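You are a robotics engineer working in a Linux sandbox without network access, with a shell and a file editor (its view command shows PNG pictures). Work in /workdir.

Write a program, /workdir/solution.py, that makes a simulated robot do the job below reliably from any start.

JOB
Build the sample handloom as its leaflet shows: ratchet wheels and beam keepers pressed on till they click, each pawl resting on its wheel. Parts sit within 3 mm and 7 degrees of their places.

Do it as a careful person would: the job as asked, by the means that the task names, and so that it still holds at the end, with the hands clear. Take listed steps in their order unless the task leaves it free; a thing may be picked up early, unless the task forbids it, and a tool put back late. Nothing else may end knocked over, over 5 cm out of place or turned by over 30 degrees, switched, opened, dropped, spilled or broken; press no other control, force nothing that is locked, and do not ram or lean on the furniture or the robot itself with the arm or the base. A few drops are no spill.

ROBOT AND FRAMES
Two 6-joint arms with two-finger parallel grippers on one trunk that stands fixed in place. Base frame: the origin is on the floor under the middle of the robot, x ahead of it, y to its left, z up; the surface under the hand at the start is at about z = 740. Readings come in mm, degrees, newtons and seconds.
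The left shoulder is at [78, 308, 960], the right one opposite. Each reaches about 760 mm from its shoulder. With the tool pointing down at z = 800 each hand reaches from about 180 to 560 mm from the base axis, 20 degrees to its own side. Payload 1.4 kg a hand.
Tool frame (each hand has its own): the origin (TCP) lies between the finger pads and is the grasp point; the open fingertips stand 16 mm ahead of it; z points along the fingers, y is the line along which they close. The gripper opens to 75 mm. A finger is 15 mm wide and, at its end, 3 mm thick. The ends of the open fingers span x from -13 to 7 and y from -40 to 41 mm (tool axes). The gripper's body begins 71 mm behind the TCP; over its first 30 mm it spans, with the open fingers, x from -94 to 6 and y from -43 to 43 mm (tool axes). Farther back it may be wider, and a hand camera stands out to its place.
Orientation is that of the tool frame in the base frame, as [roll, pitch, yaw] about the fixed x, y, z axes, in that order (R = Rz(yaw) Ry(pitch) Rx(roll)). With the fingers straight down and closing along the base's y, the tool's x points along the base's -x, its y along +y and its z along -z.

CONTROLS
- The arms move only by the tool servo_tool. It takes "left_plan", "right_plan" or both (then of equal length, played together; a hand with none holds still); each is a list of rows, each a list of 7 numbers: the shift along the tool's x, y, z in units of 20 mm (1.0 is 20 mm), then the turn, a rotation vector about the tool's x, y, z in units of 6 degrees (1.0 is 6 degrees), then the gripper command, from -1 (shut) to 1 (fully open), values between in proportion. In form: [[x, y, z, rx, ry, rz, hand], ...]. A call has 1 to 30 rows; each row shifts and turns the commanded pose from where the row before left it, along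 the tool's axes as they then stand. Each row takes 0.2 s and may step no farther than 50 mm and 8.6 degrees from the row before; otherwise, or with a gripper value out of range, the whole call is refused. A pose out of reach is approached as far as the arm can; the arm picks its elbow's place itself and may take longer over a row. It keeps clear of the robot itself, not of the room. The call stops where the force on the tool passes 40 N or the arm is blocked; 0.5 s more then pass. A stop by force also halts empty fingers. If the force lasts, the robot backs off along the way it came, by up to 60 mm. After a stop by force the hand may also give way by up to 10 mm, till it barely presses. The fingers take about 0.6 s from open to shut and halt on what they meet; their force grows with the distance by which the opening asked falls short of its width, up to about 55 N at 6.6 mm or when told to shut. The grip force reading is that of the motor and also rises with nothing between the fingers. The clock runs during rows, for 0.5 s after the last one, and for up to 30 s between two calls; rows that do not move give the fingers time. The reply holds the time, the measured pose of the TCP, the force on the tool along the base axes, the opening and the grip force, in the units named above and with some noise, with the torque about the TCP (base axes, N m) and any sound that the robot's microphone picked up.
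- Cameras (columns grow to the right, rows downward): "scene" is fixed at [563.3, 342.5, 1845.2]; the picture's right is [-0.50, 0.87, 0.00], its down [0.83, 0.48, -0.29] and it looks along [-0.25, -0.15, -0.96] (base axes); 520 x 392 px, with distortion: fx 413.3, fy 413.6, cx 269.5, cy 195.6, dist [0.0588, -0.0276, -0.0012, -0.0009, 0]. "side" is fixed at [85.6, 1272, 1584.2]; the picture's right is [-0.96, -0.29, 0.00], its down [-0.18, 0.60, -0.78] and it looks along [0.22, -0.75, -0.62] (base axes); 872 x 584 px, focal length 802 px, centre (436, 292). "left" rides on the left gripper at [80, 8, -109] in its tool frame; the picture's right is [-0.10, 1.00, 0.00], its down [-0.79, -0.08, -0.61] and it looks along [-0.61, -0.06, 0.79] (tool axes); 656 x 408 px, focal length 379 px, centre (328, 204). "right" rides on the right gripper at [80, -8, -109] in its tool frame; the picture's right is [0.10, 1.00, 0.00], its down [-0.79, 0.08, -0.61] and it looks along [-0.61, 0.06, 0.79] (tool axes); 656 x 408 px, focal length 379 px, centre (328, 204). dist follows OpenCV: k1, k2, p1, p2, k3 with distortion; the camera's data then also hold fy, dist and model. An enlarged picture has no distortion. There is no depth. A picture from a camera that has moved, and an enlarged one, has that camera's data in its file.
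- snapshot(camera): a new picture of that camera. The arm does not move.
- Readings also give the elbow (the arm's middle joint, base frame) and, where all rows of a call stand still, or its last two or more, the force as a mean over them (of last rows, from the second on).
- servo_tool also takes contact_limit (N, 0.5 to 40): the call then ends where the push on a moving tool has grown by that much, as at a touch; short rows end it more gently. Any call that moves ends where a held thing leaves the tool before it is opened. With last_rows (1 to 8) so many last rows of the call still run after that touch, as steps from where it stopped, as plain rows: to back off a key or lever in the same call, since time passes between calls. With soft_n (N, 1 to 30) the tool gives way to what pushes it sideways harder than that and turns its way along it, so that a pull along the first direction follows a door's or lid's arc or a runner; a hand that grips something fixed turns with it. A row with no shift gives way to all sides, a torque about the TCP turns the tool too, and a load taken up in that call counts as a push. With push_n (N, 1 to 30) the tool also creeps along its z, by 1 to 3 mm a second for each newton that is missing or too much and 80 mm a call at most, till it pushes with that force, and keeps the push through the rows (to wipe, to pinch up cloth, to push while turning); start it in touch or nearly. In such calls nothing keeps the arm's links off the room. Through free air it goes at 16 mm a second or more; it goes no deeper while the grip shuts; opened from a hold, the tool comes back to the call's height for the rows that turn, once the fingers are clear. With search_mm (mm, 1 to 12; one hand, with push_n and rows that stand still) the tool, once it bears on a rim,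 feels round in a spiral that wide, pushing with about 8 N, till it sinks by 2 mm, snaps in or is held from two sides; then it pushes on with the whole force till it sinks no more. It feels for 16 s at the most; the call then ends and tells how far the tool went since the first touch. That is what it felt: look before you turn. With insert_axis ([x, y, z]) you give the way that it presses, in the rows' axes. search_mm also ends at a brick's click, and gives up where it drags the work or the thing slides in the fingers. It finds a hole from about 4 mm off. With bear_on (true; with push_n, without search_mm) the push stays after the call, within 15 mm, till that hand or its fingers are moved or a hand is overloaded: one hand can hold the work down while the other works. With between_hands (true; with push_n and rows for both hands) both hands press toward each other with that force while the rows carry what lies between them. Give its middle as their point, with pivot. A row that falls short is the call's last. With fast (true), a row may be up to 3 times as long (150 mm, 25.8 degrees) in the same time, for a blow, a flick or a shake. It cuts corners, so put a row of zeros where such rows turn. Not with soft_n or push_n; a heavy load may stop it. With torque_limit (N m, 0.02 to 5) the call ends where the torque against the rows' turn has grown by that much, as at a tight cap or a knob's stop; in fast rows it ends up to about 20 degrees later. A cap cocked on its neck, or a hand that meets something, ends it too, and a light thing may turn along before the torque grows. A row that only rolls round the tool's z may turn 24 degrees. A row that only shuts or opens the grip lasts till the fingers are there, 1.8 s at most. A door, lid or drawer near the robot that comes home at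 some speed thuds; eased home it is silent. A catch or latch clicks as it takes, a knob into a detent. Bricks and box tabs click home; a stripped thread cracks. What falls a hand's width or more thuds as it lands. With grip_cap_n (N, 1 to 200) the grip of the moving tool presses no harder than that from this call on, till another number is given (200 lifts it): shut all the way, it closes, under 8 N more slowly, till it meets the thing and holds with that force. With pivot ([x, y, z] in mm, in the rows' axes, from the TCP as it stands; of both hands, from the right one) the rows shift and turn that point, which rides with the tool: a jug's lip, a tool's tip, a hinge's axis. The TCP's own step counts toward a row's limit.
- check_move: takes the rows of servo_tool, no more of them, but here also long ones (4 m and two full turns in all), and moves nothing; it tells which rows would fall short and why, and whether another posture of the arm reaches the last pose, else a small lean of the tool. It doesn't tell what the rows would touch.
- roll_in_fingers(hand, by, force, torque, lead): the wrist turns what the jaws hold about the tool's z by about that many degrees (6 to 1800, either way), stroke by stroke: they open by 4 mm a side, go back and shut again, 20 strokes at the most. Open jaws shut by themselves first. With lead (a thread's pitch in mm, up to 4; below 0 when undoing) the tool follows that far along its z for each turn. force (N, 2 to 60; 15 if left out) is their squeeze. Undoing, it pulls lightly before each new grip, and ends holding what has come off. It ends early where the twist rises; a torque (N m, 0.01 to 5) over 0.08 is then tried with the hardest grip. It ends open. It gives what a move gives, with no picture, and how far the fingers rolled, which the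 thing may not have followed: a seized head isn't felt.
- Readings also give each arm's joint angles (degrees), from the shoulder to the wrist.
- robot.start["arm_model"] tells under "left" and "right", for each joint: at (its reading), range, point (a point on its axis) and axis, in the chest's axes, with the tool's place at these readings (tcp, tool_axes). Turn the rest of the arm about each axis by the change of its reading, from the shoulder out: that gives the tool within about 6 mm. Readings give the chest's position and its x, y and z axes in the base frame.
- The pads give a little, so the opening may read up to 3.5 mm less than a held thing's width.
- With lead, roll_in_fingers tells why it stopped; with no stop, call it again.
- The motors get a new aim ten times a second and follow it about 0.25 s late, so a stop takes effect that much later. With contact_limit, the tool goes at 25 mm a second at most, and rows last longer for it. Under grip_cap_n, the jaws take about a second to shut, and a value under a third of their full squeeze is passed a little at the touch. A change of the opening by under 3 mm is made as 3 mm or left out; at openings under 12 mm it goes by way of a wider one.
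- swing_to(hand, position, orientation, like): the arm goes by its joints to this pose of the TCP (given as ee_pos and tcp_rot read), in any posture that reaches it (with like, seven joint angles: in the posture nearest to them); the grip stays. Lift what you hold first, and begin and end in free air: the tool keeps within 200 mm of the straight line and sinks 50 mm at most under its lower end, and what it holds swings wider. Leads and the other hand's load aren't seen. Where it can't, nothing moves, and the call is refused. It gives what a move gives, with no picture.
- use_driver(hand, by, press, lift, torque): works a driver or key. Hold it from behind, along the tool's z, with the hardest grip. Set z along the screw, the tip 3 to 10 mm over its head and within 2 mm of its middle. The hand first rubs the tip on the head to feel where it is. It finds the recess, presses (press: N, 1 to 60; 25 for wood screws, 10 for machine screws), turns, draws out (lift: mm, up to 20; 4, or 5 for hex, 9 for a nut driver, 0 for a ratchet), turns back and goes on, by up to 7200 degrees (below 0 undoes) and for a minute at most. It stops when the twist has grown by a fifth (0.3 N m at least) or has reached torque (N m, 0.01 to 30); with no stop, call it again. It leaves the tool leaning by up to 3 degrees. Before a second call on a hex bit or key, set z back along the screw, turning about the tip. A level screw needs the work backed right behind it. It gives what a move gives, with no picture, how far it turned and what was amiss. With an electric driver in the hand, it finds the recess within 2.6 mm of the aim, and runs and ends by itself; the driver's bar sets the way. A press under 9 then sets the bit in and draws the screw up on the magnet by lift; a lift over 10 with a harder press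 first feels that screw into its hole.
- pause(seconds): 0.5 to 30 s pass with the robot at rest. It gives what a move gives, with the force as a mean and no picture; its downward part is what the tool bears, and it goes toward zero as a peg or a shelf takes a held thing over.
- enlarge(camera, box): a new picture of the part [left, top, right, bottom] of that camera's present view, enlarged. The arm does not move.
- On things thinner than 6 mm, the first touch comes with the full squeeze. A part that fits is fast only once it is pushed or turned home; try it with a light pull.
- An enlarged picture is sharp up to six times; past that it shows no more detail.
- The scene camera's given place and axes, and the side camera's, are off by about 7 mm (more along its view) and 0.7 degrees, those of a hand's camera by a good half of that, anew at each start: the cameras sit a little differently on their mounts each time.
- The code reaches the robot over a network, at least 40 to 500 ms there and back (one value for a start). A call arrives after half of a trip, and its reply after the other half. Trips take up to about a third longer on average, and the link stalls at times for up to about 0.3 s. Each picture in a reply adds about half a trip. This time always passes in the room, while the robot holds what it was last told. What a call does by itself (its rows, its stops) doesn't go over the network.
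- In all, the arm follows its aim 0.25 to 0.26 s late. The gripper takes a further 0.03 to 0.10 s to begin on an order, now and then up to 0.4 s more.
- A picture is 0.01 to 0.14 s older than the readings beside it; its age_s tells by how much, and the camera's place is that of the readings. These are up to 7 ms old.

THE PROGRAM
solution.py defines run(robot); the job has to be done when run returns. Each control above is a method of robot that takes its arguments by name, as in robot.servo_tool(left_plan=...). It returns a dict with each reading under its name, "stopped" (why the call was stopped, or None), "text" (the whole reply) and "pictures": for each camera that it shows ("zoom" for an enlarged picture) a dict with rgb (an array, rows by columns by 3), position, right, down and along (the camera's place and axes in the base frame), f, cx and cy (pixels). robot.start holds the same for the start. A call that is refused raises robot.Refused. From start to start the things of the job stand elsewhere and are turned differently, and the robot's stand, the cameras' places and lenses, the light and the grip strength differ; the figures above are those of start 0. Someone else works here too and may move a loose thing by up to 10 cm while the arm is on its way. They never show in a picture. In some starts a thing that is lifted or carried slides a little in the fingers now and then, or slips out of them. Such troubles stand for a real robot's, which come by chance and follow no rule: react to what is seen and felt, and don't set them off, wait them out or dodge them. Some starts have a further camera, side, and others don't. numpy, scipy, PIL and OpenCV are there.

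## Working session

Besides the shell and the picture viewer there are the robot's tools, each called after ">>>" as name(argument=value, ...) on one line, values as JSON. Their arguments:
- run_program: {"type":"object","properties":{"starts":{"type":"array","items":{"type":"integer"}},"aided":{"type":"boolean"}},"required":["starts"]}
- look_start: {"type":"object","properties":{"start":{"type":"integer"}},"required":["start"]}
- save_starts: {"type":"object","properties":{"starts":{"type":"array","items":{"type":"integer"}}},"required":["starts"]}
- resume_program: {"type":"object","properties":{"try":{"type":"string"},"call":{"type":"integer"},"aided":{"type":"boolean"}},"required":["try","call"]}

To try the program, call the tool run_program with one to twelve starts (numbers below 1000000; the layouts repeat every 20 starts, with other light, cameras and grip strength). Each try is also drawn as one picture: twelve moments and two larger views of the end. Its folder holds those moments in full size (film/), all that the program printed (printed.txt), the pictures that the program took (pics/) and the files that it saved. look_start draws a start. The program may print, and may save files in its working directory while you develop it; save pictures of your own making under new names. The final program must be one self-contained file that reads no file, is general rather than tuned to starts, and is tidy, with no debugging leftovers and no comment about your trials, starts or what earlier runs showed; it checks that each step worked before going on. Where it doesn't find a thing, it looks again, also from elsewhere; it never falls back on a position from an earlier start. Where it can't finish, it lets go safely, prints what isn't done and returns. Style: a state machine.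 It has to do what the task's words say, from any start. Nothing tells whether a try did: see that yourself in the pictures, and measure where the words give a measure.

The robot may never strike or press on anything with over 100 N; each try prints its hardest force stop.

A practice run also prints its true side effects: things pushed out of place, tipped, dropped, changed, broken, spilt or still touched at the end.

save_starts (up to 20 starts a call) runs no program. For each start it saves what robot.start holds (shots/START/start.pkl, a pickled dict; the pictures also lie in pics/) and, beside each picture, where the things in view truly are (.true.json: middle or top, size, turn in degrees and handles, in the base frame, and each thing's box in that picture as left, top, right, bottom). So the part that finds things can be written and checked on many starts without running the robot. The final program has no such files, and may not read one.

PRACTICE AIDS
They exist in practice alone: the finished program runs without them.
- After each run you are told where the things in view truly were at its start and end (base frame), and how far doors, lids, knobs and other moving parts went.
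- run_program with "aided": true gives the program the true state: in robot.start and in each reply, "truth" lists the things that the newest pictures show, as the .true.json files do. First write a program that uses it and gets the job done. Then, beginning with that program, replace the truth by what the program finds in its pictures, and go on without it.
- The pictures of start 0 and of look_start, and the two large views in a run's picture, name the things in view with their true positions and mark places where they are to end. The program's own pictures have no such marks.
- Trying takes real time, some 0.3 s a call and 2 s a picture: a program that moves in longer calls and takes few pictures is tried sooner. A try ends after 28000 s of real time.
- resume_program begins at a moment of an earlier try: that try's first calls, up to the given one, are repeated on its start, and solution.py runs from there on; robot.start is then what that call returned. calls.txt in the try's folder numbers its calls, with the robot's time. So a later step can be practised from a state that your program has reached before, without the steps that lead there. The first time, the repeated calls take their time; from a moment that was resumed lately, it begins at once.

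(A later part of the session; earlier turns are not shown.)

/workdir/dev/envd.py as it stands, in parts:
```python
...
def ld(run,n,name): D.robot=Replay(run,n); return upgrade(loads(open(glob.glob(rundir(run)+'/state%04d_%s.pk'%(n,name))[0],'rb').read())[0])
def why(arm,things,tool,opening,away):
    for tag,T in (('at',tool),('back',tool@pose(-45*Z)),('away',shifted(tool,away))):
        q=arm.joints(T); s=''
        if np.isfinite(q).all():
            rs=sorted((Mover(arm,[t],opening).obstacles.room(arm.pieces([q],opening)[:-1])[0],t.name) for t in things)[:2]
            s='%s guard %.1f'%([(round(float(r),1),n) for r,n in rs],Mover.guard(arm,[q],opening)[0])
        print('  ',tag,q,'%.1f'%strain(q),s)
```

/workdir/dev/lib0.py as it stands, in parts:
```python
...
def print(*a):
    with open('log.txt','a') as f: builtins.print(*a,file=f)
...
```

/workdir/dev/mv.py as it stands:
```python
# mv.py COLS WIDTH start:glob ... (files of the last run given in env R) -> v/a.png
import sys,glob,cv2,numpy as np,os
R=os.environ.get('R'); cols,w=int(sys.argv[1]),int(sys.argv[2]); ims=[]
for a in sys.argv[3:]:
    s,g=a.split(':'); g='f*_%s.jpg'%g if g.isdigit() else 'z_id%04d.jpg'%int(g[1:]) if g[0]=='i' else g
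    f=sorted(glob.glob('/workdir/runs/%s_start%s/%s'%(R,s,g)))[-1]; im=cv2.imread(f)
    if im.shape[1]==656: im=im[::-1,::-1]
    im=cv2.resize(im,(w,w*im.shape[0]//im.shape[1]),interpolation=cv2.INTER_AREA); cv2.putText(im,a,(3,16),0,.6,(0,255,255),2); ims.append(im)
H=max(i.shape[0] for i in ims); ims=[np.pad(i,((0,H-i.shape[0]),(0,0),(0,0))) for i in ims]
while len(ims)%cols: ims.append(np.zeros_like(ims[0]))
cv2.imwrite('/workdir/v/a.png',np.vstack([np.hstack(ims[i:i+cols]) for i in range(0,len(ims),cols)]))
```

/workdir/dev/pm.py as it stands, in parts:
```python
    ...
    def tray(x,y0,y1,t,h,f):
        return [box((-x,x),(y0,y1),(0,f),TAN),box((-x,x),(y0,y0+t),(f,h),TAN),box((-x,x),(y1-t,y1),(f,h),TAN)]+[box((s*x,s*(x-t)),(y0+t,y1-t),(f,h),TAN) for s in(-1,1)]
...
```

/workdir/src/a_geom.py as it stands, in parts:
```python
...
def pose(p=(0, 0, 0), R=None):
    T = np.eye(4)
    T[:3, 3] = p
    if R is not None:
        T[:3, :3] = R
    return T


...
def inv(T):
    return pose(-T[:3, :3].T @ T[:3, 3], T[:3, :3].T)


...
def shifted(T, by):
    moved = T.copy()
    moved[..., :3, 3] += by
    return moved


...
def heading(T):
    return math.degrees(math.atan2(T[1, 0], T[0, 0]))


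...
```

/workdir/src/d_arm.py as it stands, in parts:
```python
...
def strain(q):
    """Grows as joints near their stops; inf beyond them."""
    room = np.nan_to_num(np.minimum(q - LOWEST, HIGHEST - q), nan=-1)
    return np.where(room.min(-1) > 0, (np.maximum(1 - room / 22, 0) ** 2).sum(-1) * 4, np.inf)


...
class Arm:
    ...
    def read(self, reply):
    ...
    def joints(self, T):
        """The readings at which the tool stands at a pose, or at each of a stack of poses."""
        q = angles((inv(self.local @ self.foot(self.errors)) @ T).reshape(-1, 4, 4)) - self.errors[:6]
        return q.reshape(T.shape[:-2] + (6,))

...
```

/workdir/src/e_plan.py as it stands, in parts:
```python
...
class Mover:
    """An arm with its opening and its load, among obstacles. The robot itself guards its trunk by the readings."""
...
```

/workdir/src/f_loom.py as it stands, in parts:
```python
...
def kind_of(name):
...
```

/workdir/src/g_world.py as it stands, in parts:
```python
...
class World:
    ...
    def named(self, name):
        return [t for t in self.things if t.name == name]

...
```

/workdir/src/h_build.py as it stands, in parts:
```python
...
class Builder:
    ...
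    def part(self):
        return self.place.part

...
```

View /workdir/v/a.png

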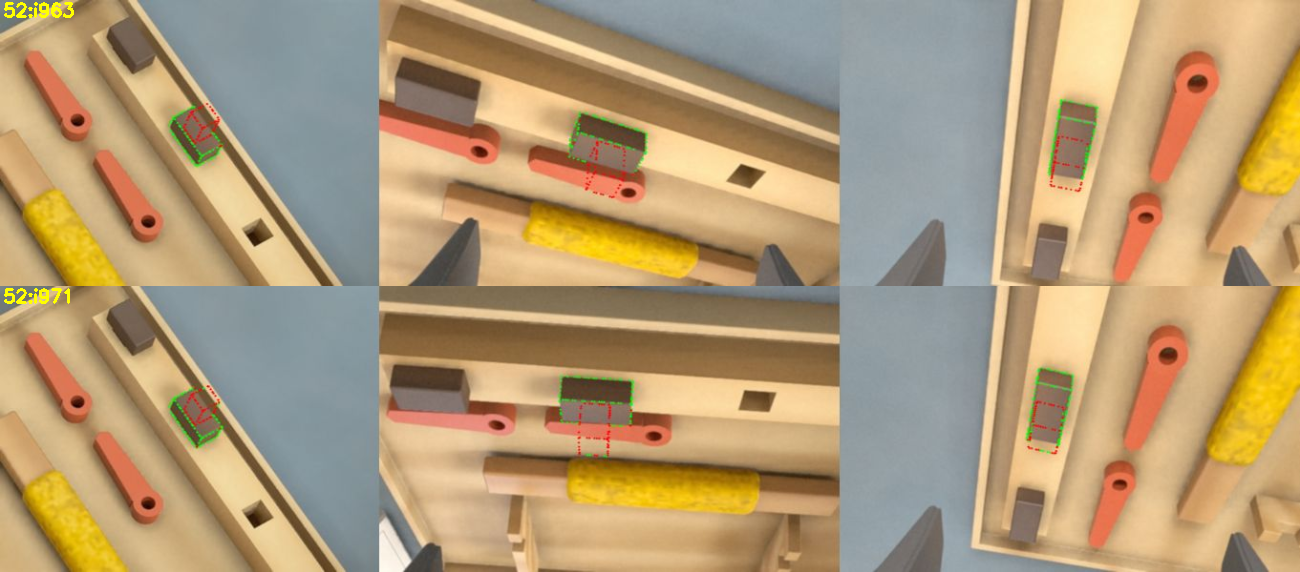

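```bash
cd /workdir; sed -n 95,213p src/a_geom.py; sed -n 1,86p src/b_models.py; sed -n 114,125p src/b_models.py
```

```text
class Solid:
    """A convex piece: its planes (inside where n.p <= d), corners and edges, and whether these show.

    Of a soft one only the outline shows."""

    def __init__(self, corners, colour, seen=True, soft=False):
        hull = ConvexHull(corners)
        _, first = np.unique(hull.equations.round(4) + 0.0, axis=0, return_index=True)
        self.normals, self.offsets = hull.equations[first, :3], -hull.equations[first, 3]
        self.corners, self.colour, self.round = hull.points[hull.vertices], colour, None
        self.seen, self.soft = seen and not soft, soft
        on = np.abs(self.corners @ self.normals.T - self.offsets) < 1e-2
        ends = [(i, j) for i in range(len(on)) for j in range(i) if (on[i] & on[j]).sum() > 1]
        self.lines, self.faces = [self.corners[[i, j]] for i, j in ends], np.array([on[i] & on[j] for i, j in ends])

    def contour(self, eye):
        """The edges between the faces that an eye sees and those that it doesn't."""
        facing = self.normals @ eye > self.offsets
        return itertools.compress(self.lines, (self.faces & facing).sum(1) == 1)


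def box(xs, ys, zs, colour, seen=True):
    return Solid([(x, y, z) for x in xs for y in ys for z in zs], colour, seen)


def ring(centre, axis, radius, count):
    """Points on a circle, and their tangents."""
    u, v = np.roll(axis, 1), np.roll(axis, 2)
    a = np.arange(count)[:, None] * 2 * math.pi / count
    return centre + radius * (np.cos(a) * u + np.sin(a) * v), np.cos(a) * v - np.sin(a) * u


def rod(centre, axis, span, radius, colour):
    ends = [np.asarray(centre, float) + axis * s for s in span]
    solid = Solid(np.vstack([ring(e, axis, radius, 12)[0] for e in ends]), colour, seen=False)
    solid.round = (ends, axis, radius)
    return solid


def along(a, b, spacing):
    """Points on a line, and their tangents."""
    count = max(1, int(round(np.linalg.norm(b - a) / spacing)))
    return a + (b - a) * (np.arange(count)[:, None] + 0.5) / count, np.tile(unit(b - a), (count, 1))


class Shape:
    """A union of convex solids, with points along the edges that a camera can see.

    holes and lines add edges, fringe is the doubtful zone round it in a picture, and berth the room
    that anything else must leave it."""

    def __init__(self, solids, holes=(), lines=(), spacing=2.0, fringe=-0.3, berth=0.0):
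        self.solids, self.spacing, self.fringe, self.berth = solids, spacing, fringe, berth
        self.normals = np.vstack([s.normals for s in solids])
        self.offsets = np.concatenate([s.offsets for s in solids])
        self.starts = np.cumsum([0] + [len(s.offsets) for s in solids[:-1]])
        self.corners = np.vstack([s.corners for s in solids])
        self.low, self.high = self.corners.min(0), self.corners.max(0)
        self.middle, self.reach = (self.low + self.high) / 2, np.linalg.norm(self.high - self.low) / 2
        rims = [(e, s.round[1], s.round[2]) for s in solids if s.round for e in s.round[0]]
        marks = [along(a, b, spacing) for s in solids if s.seen for a, b in s.lines]
        marks += [ring(c, axis, r, max(16, int(6.3 * r / spacing))) for c, axis, r in rims]
        points, tangents = (np.vstack([m[k] for m in marks] + [np.zeros((0, 3))]) for k in (0, 1))
        keep = self.creased(points, tangents)
        marks = [(points[keep], tangents[keep])] + [ring(np.array(c, float), axis, r, 24) for c, axis, r in holes]
        marks += [along(np.array(a), np.array(b), spacing) for a, b in lines]
        self.points, self.tangents = (np.vstack([m[k] for m in marks]) for k in (0, 1))

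    def probes(self):
        """Points on its corners and edges, to feel for collisions with."""
        spread = []
        for solid in self.solids:
            spacing = max(np.linalg.norm(np.ptp(solid.corners, axis=0)) / 9, 4.5)
            spread += [solid.corners] + [along(a, b, spacing)[0] for a, b in solid.lines
                                         if np.linalg.norm(b - a) > 1.4 * spacing]
        points = np.vstack(spread)
        points = points[np.unique(points // 1.5, axis=0, return_index=True)[1]]
        return points[self.depth(points) > -0.2]

    def depth(self, points):
        """About how far each point lies outside the shape; below zero inside."""
        return np.maximum.reduceat(points @ self.normals.T - self.offsets, self.starts, axis=1).min(1)

    def creased(self, points, tangents):
        """Tells the true edges from seams between solids that lie flush."""
        u = unit(np.cross(tangents, [0.31, 0.53, 0.79]))
        v = np.cross(tangents, u)
        inside = sum(self.depth(points + 0.3 * (math.cos(a) * u + math.sin(a) * v)) < 0
                     for a in np.arange(16) * math.pi / 8 + 0.01)
        return (np.abs(inside - 8) > 1) & (inside < 15)

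    def outline(self, eye):
        """Edge points and tangents as seen from eye, with the outlines of soft and of round solids."""
        marks = [(self.points, self.tangents)]
        marks += [along(a, b, self.spacing) for s in self.solids if s.soft for a, b in s.contour(eye)]
        for (a, b), axis, radius in (s.round for s in self.solids if s.round):
            out = eye - a - axis * ((eye - a) @ axis)
            far = np.linalg.norm(out)
            if far > 1.5 * radius:
                for side in (-1, 1):
                    off = radius / far * (out * radius / far
                                          + side * np.cross(axis, out) * math.sqrt(1 - (radius / far) ** 2))
                    marks.append(along(a + off, b + off, self.spacing))
        return np.vstack([m[0] for m in marks]), np.vstack([m[1] for m in marks])

    def hit(self, eye, rays, grow=0.0):
        """Where along each ray the shape is first met (inf if never), and on which solid."""
        slope = (rays @ self.normals.T).astype(np.float32)
        slope[np.abs(slope) < 1e-7] = 1e-7
        at = (self.offsets + grow - self.normals @ eye).astype(np.float32) / slope
        enter = np.maximum.reduceat(np.where(slope < 0, at, -np.inf), self.starts, axis=1)
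        leave = np.minimum.reduceat(np.where(slope > 0, at, np.inf), self.starts, axis=1)
        enter = np.where((enter < leave) & (leave > 0), enter, np.inf)
        return enter.min(1), enter.argmin(1)


# ---------------------------------------------------------------- the kit

TABLE = 740.0
ANY, WOOD, TAN, SIDE, BROWN, GREY, RED, YELLOW, WHITE, BLUE, CRIMSON, METAL = range(12)


def tint(green, blue, slant, long, narrow):
    """A colour as an ellipse in the plane of log(G/R) and log(B/R)."""
    way = unit([slant, 1.0])
    return [green, blue, way[0] / long, way[1] / long, way[1] / narrow, -way[0] / narrow]


PALETTE = np.array([
    [0] * 6, tint(-0.38, -0.88, 0.42, 0.42, 0.10), tint(-0.29, -0.70, 0.42, 0.38, 0.10),
    tint(-0.54, -1.25, 0.28, 0.70, 0.15), tint(-0.29, -0.52, 0.45, 0.55, 0.14),
    tint(-0.04, -0.08, 0.45, 0.30, 0.12), tint(-0.92, -1.35, 0.55, 0.50, 0.18),
    tint(-0.28, -2.10, 0.03, 0.90, 0.20), tint(-0.09, -0.22, 0.50, 0.28, 0.10),
    tint(0.35, 0.85, 0.55, 0.45, 0.14), tint(-1.30, -1.45, 0.70, 0.55, 0.22), [0] * 6])
SHADES = {WHITE: 1, GREY: -1, BROWN: -1}

ORIGIN = (0, 0, 0)


def mirrored(make):
    return [make(s) for s in (-1, 1)]


def base_shape():
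    """The origin is the middle of the top; x runs along the grooves."""
    deep = (-14, 0)
    solids = [box((-160, 160), (-105, 105), (-22, -14), WOOD), box((-160, 160), (-53.5, 53.5), deep, WOOD)]
    for s in (-1, 1):
        solids += [box((-160, 160), (s * 91.5, s * 105), deep, WOOD), box((-160, 160), (s * 74.5, s * 78.5), deep, WOOD)]
        solids += mirrored(lambda t: box((t * 145.5, t * 160), (s * 78.5, s * 91.5), deep, WOOD))
        solids += mirrored(lambda t: box((t * 12.5, t * 160), (s * 53.5, s * 74.5), deep, WOOD))
    return Shape(solids)


def comb(xs, half, lows, highs, colour):
    return [box(xs[i:i + 2], (-half, half), zs, colour) for i, zs in enumerate(zip(lows, highs))]


def side_shape(pinned):
    xs = [-145, -133.6, -122.4, -91.6, -78.4, -60, -46.5, -23.5, 60, 78.4, 91.6, 122.4, 133.6, 145]
    tops = [80, 62, 80, 48.6, 80, 105, 97, 105, 80, 48.6, 80, 62, 80]
    pins = mirrored(lambda s: rod((s * 42, 0, 83.7), Y, (-25.5, -6), 3.8, METAL)) if pinned else []
    return Shape(comb(xs, 6, [0] * 13, tops, SIDE) + pins)


def beam_shape(yarn):
    """x runs from the steel stub to the knob."""
    core = [((-110, -94.8), 4, METAL), ((-94.8, 92.6), 6, WOOD), ((-77.5, 77.5), 15, WOOD), ((92.6, 107.6), 16.9, WOOD)]
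    return Shape([rod(ORIGIN, X, *piece) for piece in core + yarn])


def wheel_shape():
    """Its flanks mirror whatever is near, so only the toothed rims of its faces are looked for."""
    rim = [turn(Z, 22.5 * k + a) @ (r, 0, 0) for k in range(16) for a, r in ((-8, 20), (-2.5, 22), (2.5, 22), (8, 20))]
    body = Solid([turn(Z, 22.5 * k) @ (21, 0, z) for k in range(16) for z in (-6.9, 6.9)], METAL, seen=False)
    face = Solid([turn(Z, 45 * k) @ (16, 0, z) for k in range(8) for z in (-7, 7)], GREY, seen=False)
    lines = [(a + z * Z, b + z * Z) for a, b in zip(rim, rim[1:] + rim[:1]) for z in (-7, 7)]
    return Shape([body, face], mirrored(lambda s: ((0, 0, 7 * s), Z, 4.6)), lines, spacing=1.5)


def pawl_shape():
    """The origin is the middle of the hole; x runs to the tip."""
    shank = Solid([(x, s * y, z) for x, y in ((4, 7.5), (52, 4.8), (54.7, 0)) for s in (-1, 1) for z in (-5, 5)], RED)
    return Shape([rod(ORIGIN, Z, (-5, 5), 9, RED), shank], holes=mirrored(lambda s: ((0, 0, 5 * s), Z, 4.3)), spacing=1.5)


def tray_solids(ys):
    rim = (5.5, 15.5)
    return ([box((-160, 160), ys, (0, 5.5), TAN), box((-160, 160), (ys[0], ys[0] + 5), rim, TAN),
             box((-160, 160), (ys[1] - 5, ys[1]), rim, TAN)]
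            + mirrored(lambda s: box((s * 155, s * 160), (ys[0] + 5, ys[1] - 5), rim, TAN)))


def frame_tray_shape():
    solids = tray_solids((-250.5, 35.5))
    for s in (-1, 1):
        solids += [box((s * 37, s * 53), ys, (5.5, 23), TAN)
                   for ys in ((-197, -191.5), (-180.5, -149.5), (-138.5, -107.5), (-96.5, -50.5), (-37.5, -6.5), (6.5, 20))]
        solids += [box((s * 105.5, s * 139), (-229, -191), (5.5, 27), TAN)]
    return Shape(solids, spacing=3)


    'wheel': wheel_shape(),
    'pawl': pawl_shape(),
    'keeper': Shape([box((-15, 15), (-7.5, 7.5), (0, 12), BROWN), box((-6, 6), (-6, 6), (-17, 0), BROWN)], spacing=1.0),
}

# The heights at which parts can rest on the things that hold them.
FLOORS = {'base': 0.0, 'frame tray': 5.5, 'fittings tray': 5.5}

# The gap between the keepers' rack and the rim of their tray, which is a hair narrower than a keeper's stem.
GAP = Shape([box((-130, 130), (-121, -113), (4, 18), ANY)])

# Where the parts are packed, in the frame of their tray.
```

```bash
cd /workdir; R=049 python3 dev/mv.py 1 1300 59:'z_id*.jpg'; cat > dev/t.py <<'E'
exec(open('/workdir/dev/envd.py').read())
run='049_start59'
b=ld(run,1239,'plan'); w=b.world; part=b.part; tray=w.named('fittings tray')[0]
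print(part.T, (inv(tray.T)@part.T), tray.T[:3,3], heading(tray.T))
k=kind_of('keeper'); things=[t for t in w.things if t is not part]
for arm in w.arms:
    tools=part.T@k.tools
    qs=[arm.joints(T) for T in (tools,tools@pose(-45*Z),shifted(tools,45*Z))]
    ok=np.isfinite(sum(strain(q) for q in qs)); idx=np.flatnonzero(ok)
    room=Mover(arm,things,np.tile(k.openings[idx],3)).room(np.vstack([q[idx] for q in qs]),8.).reshape(3,-1)
    print(arm.name,ok.sum())
    for i in np.argsort(-room.min(0))[:4]:
        j=idx[i]; print(k.widths[j],k.fits[j],room[:,i],tools[j][:3,2].round(2).tolist(),tools[j][:3,0].round(2).tolist()); why(arm,things,tools[j],k.openings[j],45*Z)
E
python3 dev/t.py | tail -52 | cut -c1-220
```

```text
[[  1.    0.    0.1 172.6]
 [ -0.1   0.    1.  -53.4]
 [  0.   -1.    0.  752.6]
 [  0.    0.    0.    1. ]] [[   1.     0.     0.  -137.5]
 [  -0.     0.     1.   126.4]
 [   0.    -1.     0.    12.6]
 [   0.     0.     0.     1. ]] [ 303.5 -186.7  740. ] -2.9034491000965357
left 170
29 False [-1.4  5.1 -1.5] [-0.16, 0.04, -0.99] [-0.98, 0.09, 0.16]
   at [-63.   47.3  88.9  49.4  -9.   56.4] 0.0 [(-1.4, 'fittings tray'), (8.7, 'trunk')] guard 4.2
   back [-62.2  43.4  84.6  57.7  -8.9  55.6] 0.0 [(9.3, 'trunk'), (16.0, 'base')] guard 5.1
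   away [-62.9  42.3  86.3  56.9  -9.   56.3] 0.0 [(3.3, 'trunk'), (16.0, 'base')] guard -1.5
29 False [-1.5  8.  -0.7] [-0.32, 0.06, -0.94] [-0.94, 0.08, 0.33]
   at [-59.8  54.   80.2  57.8 -16.7  52. ] 0.0 [(-1.5, 'fittings tray'), (11.4, 'table')] guard 9.8
   back [-58.3  51.7  74.1  66.7 -16.3  50.4] 0.0 [(16.0, 'base'), (16.0, 'cloth beam')] guard 13.6
   away [-59.7  49.1  78.2  64.8 -16.6  51.9] 0.0 [(3.3, 'trunk'), (16.0, 'base')] guard -0.7
29 False [-1.9  5.5 -1.1] [-0.16, 0.04, -0.99] [-0.98, 0.09, 0.16]
   at [-63.   47.7  89.1  48.7  -9.   56.4] 0.0 [(-1.9, 'fittings tray'), (6.6, 'trunk')] guard 4.8
   back [-62.2  43.8  84.9  57.   -8.9  55.6] 0.0 [(9.7, 'trunk'), (16.0, 'base')] guard 5.5
   away [-62.9  42.7  86.7  56.2  -9.   56.3] 0.0 [(3.3, 'trunk'), (16.0, 'base')] guard -1.1
29 False [-3.1  8.  -2.9] [-0.32, 0.06, -0.94] [-0.94, 0.08, 0.33]
   at [-60.1  54.1  81.1  56.8 -16.7  52.3] 0.0 [(-3.1, 'fittings tray'), (7.4, 'table')] guard 8.9
   back [-58.6  51.6  75.2  65.6 -16.4  50.7] 0.0 [(14.2, 'trunk'), (16.0, 'base')] guard 10.9
   away [-60.   49.1  79.2  63.7 -16.7  52.2] 0.0 [(2.2, 'trunk'), (16.0, 'base')] guard -2.9
right 167
29 False [-1.4  8.   1.3] [-0.16, 0.04, -0.99] [-0.98, 0.09, 0.16]
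   at [ 49.   26.6 127.6  30.3   9.9 -52.3] 0.0 [(-1.4, 'fittings tray'), (8.7, 'trunk')] guard 7.8
   back [ 47.7  19.8 124.   40.8   9.8 -51. ] 0.0 [(9.3, 'trunk'), (16.0, 'base')] guard 8.3
   away [ 48.9  19.1 124.9  40.5   9.9 -52.3] 0.0 [(3.3, 'trunk'), (16.0, 'base')] guard 1.3
29 False [-1.5  8.   2. ] [-0.32, 0.06, -0.94] [-0.94, 0.08, 0.33]
   at [ 44.7  33.5 120.8  37.4  17.2 -46.6] 0.0 [(-1.5, 'fittings tray'), (11.4, 'table')] guard 12.8
   back [ 42.5  28.3 116.4  47.7  16.8 -44.4] 0.0 [(16.0, 'base'), (16.0, 'cloth beam')] guard 16.0
   away [ 44.7  26.3 118.8  46.6  17.2 -46.6] 0.0 [(3.3, 'trunk'), (16.0, 'base')] guard 2.0
29 False [-1.6  5.3 -1.3] [-0.16, 0.04, -0.99] [-0.98, 0.09, 0.16]
   at [ 49.4  26.3 128.1  30.   10.  -52.8] 0.0 [(-1.6, 'fittings tray'), (5.7, 'trunk')] guard 4.8
   back [ 48.2  19.5 124.5  40.6   9.9 -51.5] 0.0 [(6.4, 'trunk'), (16.0, 'base')] guard 5.3
   away [ 49.4  18.8 125.3  40.2  10.  -52.8] 0.0 [(0.3, 'trunk'), (16.0, 'base')] guard -1.3
29 False [-1.7  8.  -1. ] [-0.32, 0.06, -0.94] [-0.94, 0.08, 0.33]
   at [ 45.1  33.2 121.4  37.   17.3 -47. ] 0.0 [(-1.7, 'fittings tray'), (11.4, 'table')] guard 11.7
   back [ 42.9  27.9 117.   47.3  16.9 -44.8] 0.0 [(14.2, 'trunk'), (16.0, 'base')] guard 13.6
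   away [ 45.1  25.9 119.4  46.3  17.3 -47. ] 0.0 [(1.8, 'trunk'), (16.0, 'base')] guard -1.0
```

View /workdir/v/a.png

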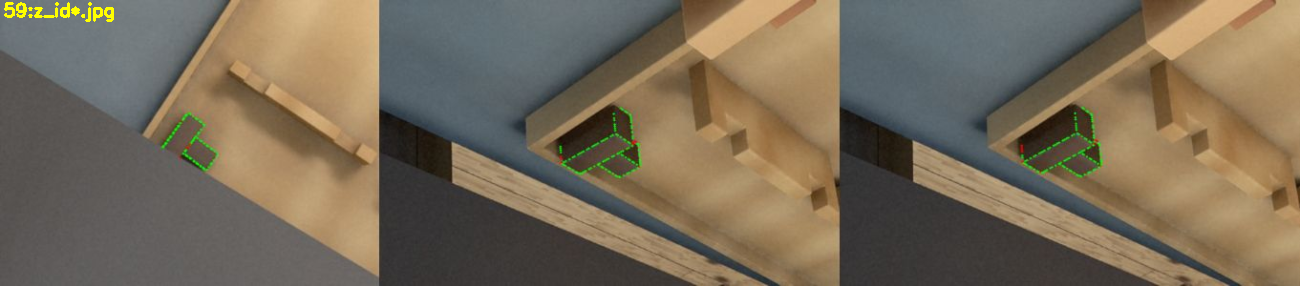

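```bash
cd /workdir; for d in runs/04[6-9]*; do s=$(grep -E "SETBACK" $d/log.txt | sed -E 's/ +SETBACK//; s/the //g; s/: stopped.*//' | cut -c1-48 | tr '\n' ';' | cut -c1-330); echo "${d##runs/}: $s"; done; grep -h -o -E "'heard': [^}]*" runs/04[6-9]*/log.txt | sed -E "s/, 'stops.*//" | sort | uniq -c | sort -rn | head; grep -l -i "left the\|leaves\|slipped" runs/*/log.txt | head
```

```text
046_start24: 1024 wheel is not in fingers as it was;1031 there is no way to bring wheel to its place;1036 there is no way to bring wheel to its place;1041 there is no way to bring wheel to its place;1046 there is no way to bring wheel to its place;
046_start25: 713 wheel is not in fingers as it was;1124 keeper does not click;1257 keeper is not to be found;1374 keeper is not to be found;1497 keeper is not to be found;1624 keeper is not to be found;
046_start27: 424 hand does not get to rail;553 rail is not in its place;704 rail is not to be found;856 rail is not to be found;907 there is no way to bring rail to its place;
046_start28: 48 plain side is not where it was;148 pinned side is not where it was;158 pinned side is not where it was;605 no free way for arm;610 no free way for arm;615 no free way for arm;620 no free way for arm;625 no free way for arm;
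046_start30: 732 wheel is not where it was;860 keeper is not where it was;974 keeper is not where it was;1128 keeper is not to be found;1266 keeper does not click;1386 keeper is not to be found;
046_start33: 723 wheel is not where it was;1094 keeper is not where it was;
047_start20: 580 there is no way to bring wheel to its place;588 there is no way to bring wheel to its place;596 there is no way to bring wheel to its place;604 there is no way to bring wheel to its place;
047_start21: 821 keeper is not where it was;
047_start22: 1015 keeper is not where it was;
047_start23: 1100 keeper is not where it was;1124 there is no way to bring keeper to its plac;1140 there is no way to bring keeper to its plac;
047_start26: 804 keeper is not where it was;
047_start29: 1092 keeper is not where it was;
047_start31: 149 hand does not get to pinned side;1117 keeper is not where it was;1238 keeper is not where it was;1394 pawl is not where it was;1727 hand does not get to shuttle;
047_start32: 1025 keeper is not where it was;
047_start34: 140 pinned side is not where it was;977 keeper is not where it was;
047_start36: 1020 keeper is not where it was;
047_start38: 798 keeper is not where it was;832 there is no way to bring keeper to its place;854 there is no way to bring keeper to its place;875 there is no way to bring keeper to its place;
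047_start39: 629 there is no way to bring warp beam to its pl;638 there is no way to bring warp beam to its pl;646 there is no way to bring warp beam to its pl;654 there is no way to bring warp beam to its pl;
048_start0: 
049_start40: 661 keeper is not where it was;935 keeper does not click;1030 keeper is not where it was;
049_start43: 679 right arm was stopped;705 right arm was stopped;739 right arm was stopped;776 right arm was stopped;804 right arm was stopped;
049_start44: 
049_start45: 
049_start47: 952 keeper is not where it was;1619 keeper does not click;
049_start48: 961 keeper is not where it was;
049_start50: 716 wheel is not in fingers as it was;755 wheel is not in fingers as it was;
049_start52: 667 keeper is not where it was;871 way is out of reach;944 keeper is not where it was;983 fingers missed keeper;1013 fingers missed keeper;1104 keeper is not to be found;1199 keeper is not to be found;
049_start55: 1078 keeper is not where it was;
049_start57: 470 there is no way to bring cloth beam to its p;478 there is no way to bring cloth beam to its p;486 there is no way to bring cloth beam to its p;494 there is no way to bring cloth beam to its p;502 there is no way to bring cloth beam to its p;
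049_start58: 21 right camera does not show things;63 hand does not get to plain side;200 plain side is not to be found;337 plain side is not to be found;474 plain side is not to be found;1267 plain side does not go in;
049_start59: 993 keeper is not where it was;1130 keeper is not where it was;1239 there is no way to bring keeper to its plac;1260 there is no way to bring keeper to its plac;1281 there is no way to bring keeper to its plac;1302 there is no way to bring keeper to its plac;
    116 'heard': 'snap'
runs/019_start4/log.txt
runs/043_start4/log.txt
```

```bash
cd /workdir; grep -i -h "left the\|leaves\|slipped" runs/*/log.txt | cut -c1-250; cat runs/049_start50/printed.txt | head; grep -E "^(71[0-9]|75[0-9]) " runs/049_start50/log.txt | grep -E "fit|SETB|measure" | sed -E 's/\| (fittings|base|plain|pinned|post|rail|frame)[^|]*//g' | cut -c1-200
```

```text
640    STOPPED stopped in row 1 (left hand): the held thing left the tool; the commanded pose is now the measured one
640    TEXT ['stopped in row 1 (left hand): the held thing left the tool; the commanded pose is now the measured one'] {'stopped': 'stopped in row 1 (left hand): the held thing left the tool; the commanded pose is now the measured one', 'stopped in r
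640    SETBACK the left arm was stopped: stopped in row 1 (left hand): the held thing left the tool; the commanded pose is now the measured one
<run_path>.Setback: the left arm was stopped: stopped in row 1 (left hand): the held thing left the tool; the commanded pose is now the measured one
562    STOPPED stopped in row 1 (left hand): the held thing left the tool; the commanded pose is now the measured one
562    TEXT ['stopped in row 1 (left hand): the held thing left the tool; the commanded pose is now the measured one'] {'stopped': 'stopped in row 1 (left hand): the held thing left the tool; the commanded pose is now the measured one', 'stopped in r
562    SETBACK the left arm was stopped: stopped in row 1 (left hand): the held thing left the tool; the commanded pose is now the measured one
Setback: the wheel is not in the fingers as it was.
Setback: the wheel is not in the fingers as it was.
The loom is built.
714    fit 109  sc 352 cam [ 0.7 -0.3 -0.5] 0.3 | cloth beam 0.41/76  | warp beam 0.67/207  | wheel 1.00/9  | wheel 0.55/11 [ 0.1  1.2 -0.5] 0.9 1.1s
716    fit 110  sc 354 cam [ 0. -0.  0.] 0.0 | cloth beam 0.42/76  | warp beam 0.67/207  | wheel 1.00/9  | wheel 0.60/10 [0.  4.4 1.9] 4.7 2.1s
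716    SETBACK the wheel is not in the fingers as it was
753    fit 118  sc 353 cam [ 0.7 -0.3 -0.4] 0.3 | cloth beam 0.41/78  | warp beam 0.57/208  | wheel 1.00/9  | wheel 0.18/28 [ 0.5  1.3 -0.3] 1.1 1.9s
755    fit 119  sc 355 cam [ 0.1 -0.   0. ] 0.0 | cloth beam 0.41/78  | warp beam 0.57/207  | wheel 1.00/9  | wheel 0.43/14 [ 0.1  0.2 -0.4] 0.6 1.7s
755    SETBACK the wheel is not in the fingers as it was
```

```bash
cd /workdir; sed -n 1,250p src/c_vision.py; cat dev/ed.py
```

```text
# ---------------------------------------------------------------- seeing

class Thing:
    """A shape with a pose in the base frame; holder is the tray or base that it rests on."""

    def __init__(self, name, shape, T, holder=None):
        self.name, self.shape, self.T, self.holder = name, shape, T, holder


class View:
    """A picture with the pose T of its camera (x right, y down, z ahead). screens holds what hides things in it alone."""

    def __init__(self, picture, T):
        self.T, self.f, self.screens = T, picture['f'], []
        self.centre = np.array([picture['cx'], picture['cy']]) - 0.5
        self.rgb = cv2.GaussianBlur(picture['rgb'].astype(np.float32), (0, 0), 0.7)
        self.size = np.array(self.rgb.shape[1::-1])

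    @property
    def eye(self):
        return self.T[:3, 3]

    def project(self, points):
        local = (np.asarray(points, float) - self.eye) @ self.T[:3, :3]
        return self.centre + self.f * local[..., :2] / np.maximum(local[..., 2:], 1.0), local[..., 2]

    def rays(self, pixels):
        flat_part = (np.asarray(pixels, float) - self.centre) / self.f
        return np.concatenate([flat_part, np.ones_like(flat_part[..., :1])], -1) @ self.T[:3, :3].T

    def on_level(self, pixels, z):
        rays = self.rays(pixels)
        return self.eye + rays * (z - self.eye[2]) / rays[..., 2:]

    def shows(self, pixels, border=3):
        return ((pixels > border) & (pixels < self.size - 1 - border)).all(-1)

    def sample(self, pixels):
        return cv2.remap(self.rgb, pixels.astype(np.float32), None, cv2.INTER_LINEAR,
                         borderMode=cv2.BORDER_REPLICATE)


def cast(eye, rays, things, grow=lambda thing: 0.0):
    """For each ray: where it first meets one of the things, and the colour there."""
    nearest, colours = np.full(len(rays), np.inf), np.zeros(len(rays), int)
    ways = unit(rays)
    for thing in things:
        R = thing.T[:3, :3]
        local_eye = (eye - thing.T[:3, 3]) @ R
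        to_middle = R @ (thing.shape.middle - local_eye)
        near = np.flatnonzero(to_middle @ to_middle - (ways @ to_middle) ** 2 < (thing.shape.reach + 3) ** 2)
        if len(near):
            at, solid = thing.shape.hit(local_eye, rays[near] @ R, grow(thing))
            closer = (at < nearest[near]) & (at > 0)
            nearest[near[closer]] = at[closer]
            colours[near[closer]] = np.array([s.colour for s in thing.shape.solids])[solid[closer]]
    return nearest, colours


def chroma(rgb):
    """Hue and saturation as two numbers that shadows hardly change."""
    logs = np.log(rgb + 6.0)
    return logs[..., 1:] - logs[..., :1]


def likeness(rgb, colour):
    """From 0 to 1: how well rgb fits a colour of the palette."""
    model = PALETTE[colour]
    off = chroma(rgb) - model[..., :2]
    first = (off * model[..., 2:4]).sum(-1)
    second = (off * model[..., 4:6]).sum(-1)
    return np.exp(-0.5 * (first ** 2 + second ** 2))


def vote(rgb, colour):
    """The likeness of each pixel of a picture to a colour; a pale or a dark one must stand out as such, too."""
    light = np.log((rgb.mean(2) + 5) / (np.median(rgb.mean(2)) + 5))
    return likeness(rgb, colour) * (np.clip(4 * SHADES[colour] * light - 0.6, 0, 1) if colour in SHADES else 1)


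class Freedom:
    """An uncertain motion of some things and views; each column of basis is one sigma of it."""

    def __init__(self, members, pivot, shift, tilt, axes=np.eye(3)):
        self.members, self.pivot = list(members), np.array(pivot, float)
        sigmas = np.r_[np.broadcast_to(shift, 3), np.radians(np.broadcast_to(tilt, 3))]
        self.basis, self.moved = (np.kron(np.eye(2), axes) * sigmas)[:, sigmas > 0], np.zeros(6)

    def since(self, T):
        """Counts the motion from a pose of the first member."""
        self.moved = untwist(self.members[0].T @ inv(T), self.pivot)
        return self

    @property
    def amounts(self):
        return np.linalg.pinv(self.basis) @ self.moved

    def move(self, amounts):
        motion, self.moved = twist(self.basis @ amounts, self.pivot), self.moved + self.basis @ amounts
        for member in self.members:
            member.T = motion @ member.T

    def speeds(self, points):
        """How each point moves with each column: points by 3 by columns."""
        arms = (points - self.pivot)[:, None, :]
        return (self.basis[:3].T + np.cross(self.basis[3:].T, arms)).transpose(0, 2, 1)


class Marks:
    """Points on the edges of one thing that a view shows, and the edges found across them."""

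    PEAKS = 6

    def __init__(self, view, thing, scene, most):
        self.view, self.thing, self.scene = view, thing, scene + view.screens
        points, tangents = thing.shape.outline(apply(inv(thing.T), view.eye))
        points, tangents = apply(thing.T, points), tangents @ thing.T[:3, :3].T
        pixels, depth = view.project(points)
        ahead = view.project(points + 0.1 * tangents)[0] - pixels
        pace = np.linalg.norm(ahead, axis=1) * 10 * thing.shape.spacing
        keep = np.flatnonzero((depth > 40) & view.shows(pixels) & (pace > 0.25 * thing.shape.spacing * view.f / depth))
        keep = keep[(keep * 0.618034) % 1 < pace[keep] / 4]
        keep = keep[(keep * 0.414214) % 1 < 3 * most / max(len(keep), 1)]
        first = cast(view.eye, points[keep] - view.eye, self.scene, lambda t: -0.1 if t is thing else t.shape.fringe)[0]
        keep = keep[first > 1 - 1.0 / depth[keep]]
        keep = keep[(keep * 0.732051) % 1 < most / max(len(keep), 1)]
        self.points, self.pixels, self.depth = points[keep], pixels[keep], depth[keep]
        self.tangent = unit(ahead[keep]) if len(keep) else ahead[keep]
        self.normal = self.tangent[:, ::-1] * [-1, 1]
        self.noise = np.hypot(0.6, 0.2 * view.f / self.depth)

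    def pull(self):
        """Pixels across the edge for each mm that a point moves."""
        back = -(self.normal * (self.pixels - self.view.centre)).sum(1, keepdims=True)
        return np.hstack([self.normal * self.view.f, back]) / self.depth[:, None] @ self.view.T[:3, :3].T

    def slopes(self, freedoms):
        pull, columns = self.pull(), []
        for freedom in freedoms:
            sign = (self.thing in freedom.members) - (self.view in freedom.members)
            columns.append(sign * np.einsum('ni,nik->nk', pull, freedom.speeds(self.points)))
        return np.hstack(columns)

    def search(self, reach):
        """Finds the likeliest edges up to so many pixels to either side of each point."""
        view, reach = self.view, reach.astype(int)[:, None] + 4
        steps = np.arange(-reach.max(), reach.max() + 1)
        line = self.pixels[:, None] + steps[:, None] * self.normal[:, None]
        rgb = sum(view.sample(line + k * self.tangent[:, None]) for k in (-3, -1, 1, 3)) / 4
        change = np.linalg.norm(rgb[:, 2:] - rgb[:, :-2], axis=2)
        strength = (change / (rgb[:, 1:-1].mean(2) + 30))[:, 2:-2]
        left, middle, right = change[:, 1:-3], change[:, 2:-2], change[:, 3:-1]
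        weight = strength ** 2 / (strength ** 2 + 0.07 ** 2) * (0.7 + 0.3 * np.minimum(strength / 0.4, 1))
        weight *= (middle > left) & (middle >= right) & view.shows(line[:, 3:-3]) & (np.abs(steps[3:-3]) < reach - 2)
        self.sides = [cast(view.eye, view.rays(self.pixels + k * self.normal), self.scene)[1] for k in (-2.5, 2.5)]
        for colours, beside in zip(self.sides, (rgb[:, :-6], rgb[:, 6:])):
            weight *= 0.12 + 0.88 * likeness(beside, colours[:, None])
        offset = steps[3:-3] + 0.5 * (left - right) / np.minimum(left - 2 * middle + right, -1e-3)
        best = np.argsort(-weight * (1.3 - np.abs(steps[3:-3]) / reach), axis=1)[:, :self.PEAKS]
        self.offsets, self.weights = (np.take_along_axis(a, best, 1) for a in (offset, weight))


class Fit:
    """Moves the freedoms till the things' edges lie on the edges in the views.

    scene holds everything that may hide an edge; support tells afterwards, for each thing, the share
    of its edge points that found an edge, and count how many of them were in view."""

    ALIKE = 5.0

    def __init__(self, views, things, scene, freedoms, starts=48, most=260):
        self.freedoms = freedoms
        self.cuts = np.cumsum([0] + [f.basis.shape[1] for f in freedoms])
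        self.amounts, self.spread = np.concatenate([f.amounts for f in freedoms]), np.eye(self.cuts[-1])
        self.support, self.count, self.score = dict.fromkeys(things, 0.0), dict.fromkeys(things, 0), 0.0
        for scale, tries in ((1.0, starts), (0.25, starts // 4), (0.0, 0)):
            self.marks = [m for m in (Marks(v, t, scene, most) for v in views for t in things) if len(m.points)]
            if self.marks:
                self.settle(scale, tries + 1)

    def settle(self, scale, tries):
        slopes = [m.slopes(self.freedoms) for m in self.marks]
        for marks, J in zip(self.marks, slopes):
            doubt = np.linalg.norm(J, axis=1)
            marks.search(np.clip(3 * scale * np.maximum(doubt, np.percentile(doubt, 85)) + 4 * marks.noise.mean(), 5, 110))
        J = np.vstack(slopes)
        offsets, weights, noise = (np.concatenate([getattr(m, a) for m in self.marks]).astype(np.float32)
                                   for a in ('offsets', 'weights', 'noise'))
        doubt = scale * np.linalg.norm(J, axis=1)

        def match(steps, width):
            miss = offsets - (steps @ J.T).astype(np.float32)[:, :, None]
            near = weights * np.exp(-0.5 * np.minimum((miss / width[:, None].astype(np.float32)) ** 2, 50))
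            total = near.sum(2)
            merit = np.log1p(near.max(2) / 0.15).sum(1) / self.ALIKE - 0.5 * ((self.amounts + steps) ** 2).sum(1)
            return (near * miss).sum(2) / (total + 1e-9), total / (total + 0.15), merit

        steps = np.random.default_rng(0).normal(size=(8 * tries, J.shape[1])) * scale
        steps = steps[np.argsort(-match(steps, noise + 0.3 * doubt)[2])[:tries]]
        steps[0] = 0
        for stage, share in enumerate((0.35, 0.25, 0.18, 0.12, 0.08, 0.05, 0.03, 0.015, 0, 0, 0)):
            width = 1.3 * noise + share * doubt
            miss, trust, merit = match(steps, width)
            if stage in (4, 7):
                best = np.argsort(-merit)[:max(1, len(steps) // 2)]
                steps, miss, trust = steps[best], miss[best], trust[best]
            weighted = (trust / (self.ALIKE * (0.7 * width) ** 2))[:, None, :] * J.T
            firm = weighted @ J + np.eye(J.shape[1])
            steps = steps + np.linalg.solve(firm, weighted @ miss[:, :, None] - (self.amounts + steps)[:, :, None])[..., 0]
        miss, trust, merit = match(steps, 1.3 * noise)
        best = merit.argmax()
        self.amounts, self.spread, self.score = self.amounts + steps[best], np.linalg.inv(firm[best]), merit[best]
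        for freedom, amounts in zip(self.freedoms, np.split(steps[best], self.cuts[1:-1])):
            freedom.move(amounts)
        cuts = np.cumsum([len(m.points) for m in self.marks])[:-1]
        for marks, misses, trusts in zip(self.marks, np.split(miss[best], cuts), np.split(trust[best], cuts)):
            marks.miss, marks.trust = misses, trusts
        for thing in self.support:
            found = np.concatenate([m.trust > 0.55 for m in self.marks if m.thing is thing] + [[]])
            self.support[thing], self.count[thing] = found.sum() / max(len(found), 1), len(found)

    def share(self, things):
        """The support of some things together."""
        return sum(self.support[t] * self.count[t] for t in things) / max(sum(self.count[t] for t in things), 1)

    def shares(self, thing, least):
        """The support of a thing in each view that shows at least so many of its edge points."""
        return {m.view: (m.trust > 0.55).mean() for m in self.marks if m.thing is thing and len(m.trust) >= least}


def stencil(group, T, eye, level, cell, half):
    """The colours of a group of shapes at the pose T, as the eye sees them against a level, round T."""
    labels = np.zeros((2 * half + 1, 2 * half + 1), np.uint8)
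    solids = [(apply(T @ local, s.corners), s.colour) for shape, local in group for s in shape.solids]
    for corners, colour in sorted(solids, key=lambda s: s[0][:, 2].max()):
        cells = ((eye + (corners - eye) * (level - eye[2]) / (corners[:, 2:] - eye[2]) - T[:3, 3])[:, :2] / cell + half)
        cv2.fillConvexPoly(labels, cv2.convexHull((cells * 8).astype(np.int32)), int(colour), shift=3)
    return labels


def hunt(view, group, screens, centre, span, cell, yaws, count):
    """Scores and poses of the likeliest places, by its colours, of a group of shapes that stands level.

    It is sought up to span from centre in x and y, wherever the screens don't hide the view."""
    corners = np.vstack([apply(local, shape.corners) for shape, local in group])
    half = int(1.25 * np.linalg.norm(corners, axis=1).max() / cell) + 4
    level = centre[2] + corners[:, 2].mean()
    steps = [cell * np.arange(-n, n + 1) for n in (np.array(span) / cell).astype(int) + half]
    points = np.stack(np.broadcast_arrays(centre[0] + steps[0], centre[1] + steps[1][:, None], level), -1)
    pixels, depth = view.project(points)
def sub(f,a,b,n=1):
    f='/workdir/'+f; s=open(f).read(); assert s.count(a)>=1,(f,a); open(f,'w').write(s.replace(a,b) if n==0 else s.replace(a,b,n))
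def cut(f,a,b,new):
    f='/workdir/'+f; s=open(f).read(); i=s.index(a); j=s.index(b,i) if b else len(s); open(f,'w').write(s[:i]+new+s[j:])
A,B,C,D,E,F,G,H=['src/'+x+'.py' for x in 'a_geom b_models c_vision d_arm e_plan f_loom g_world h_build'.split()]
```

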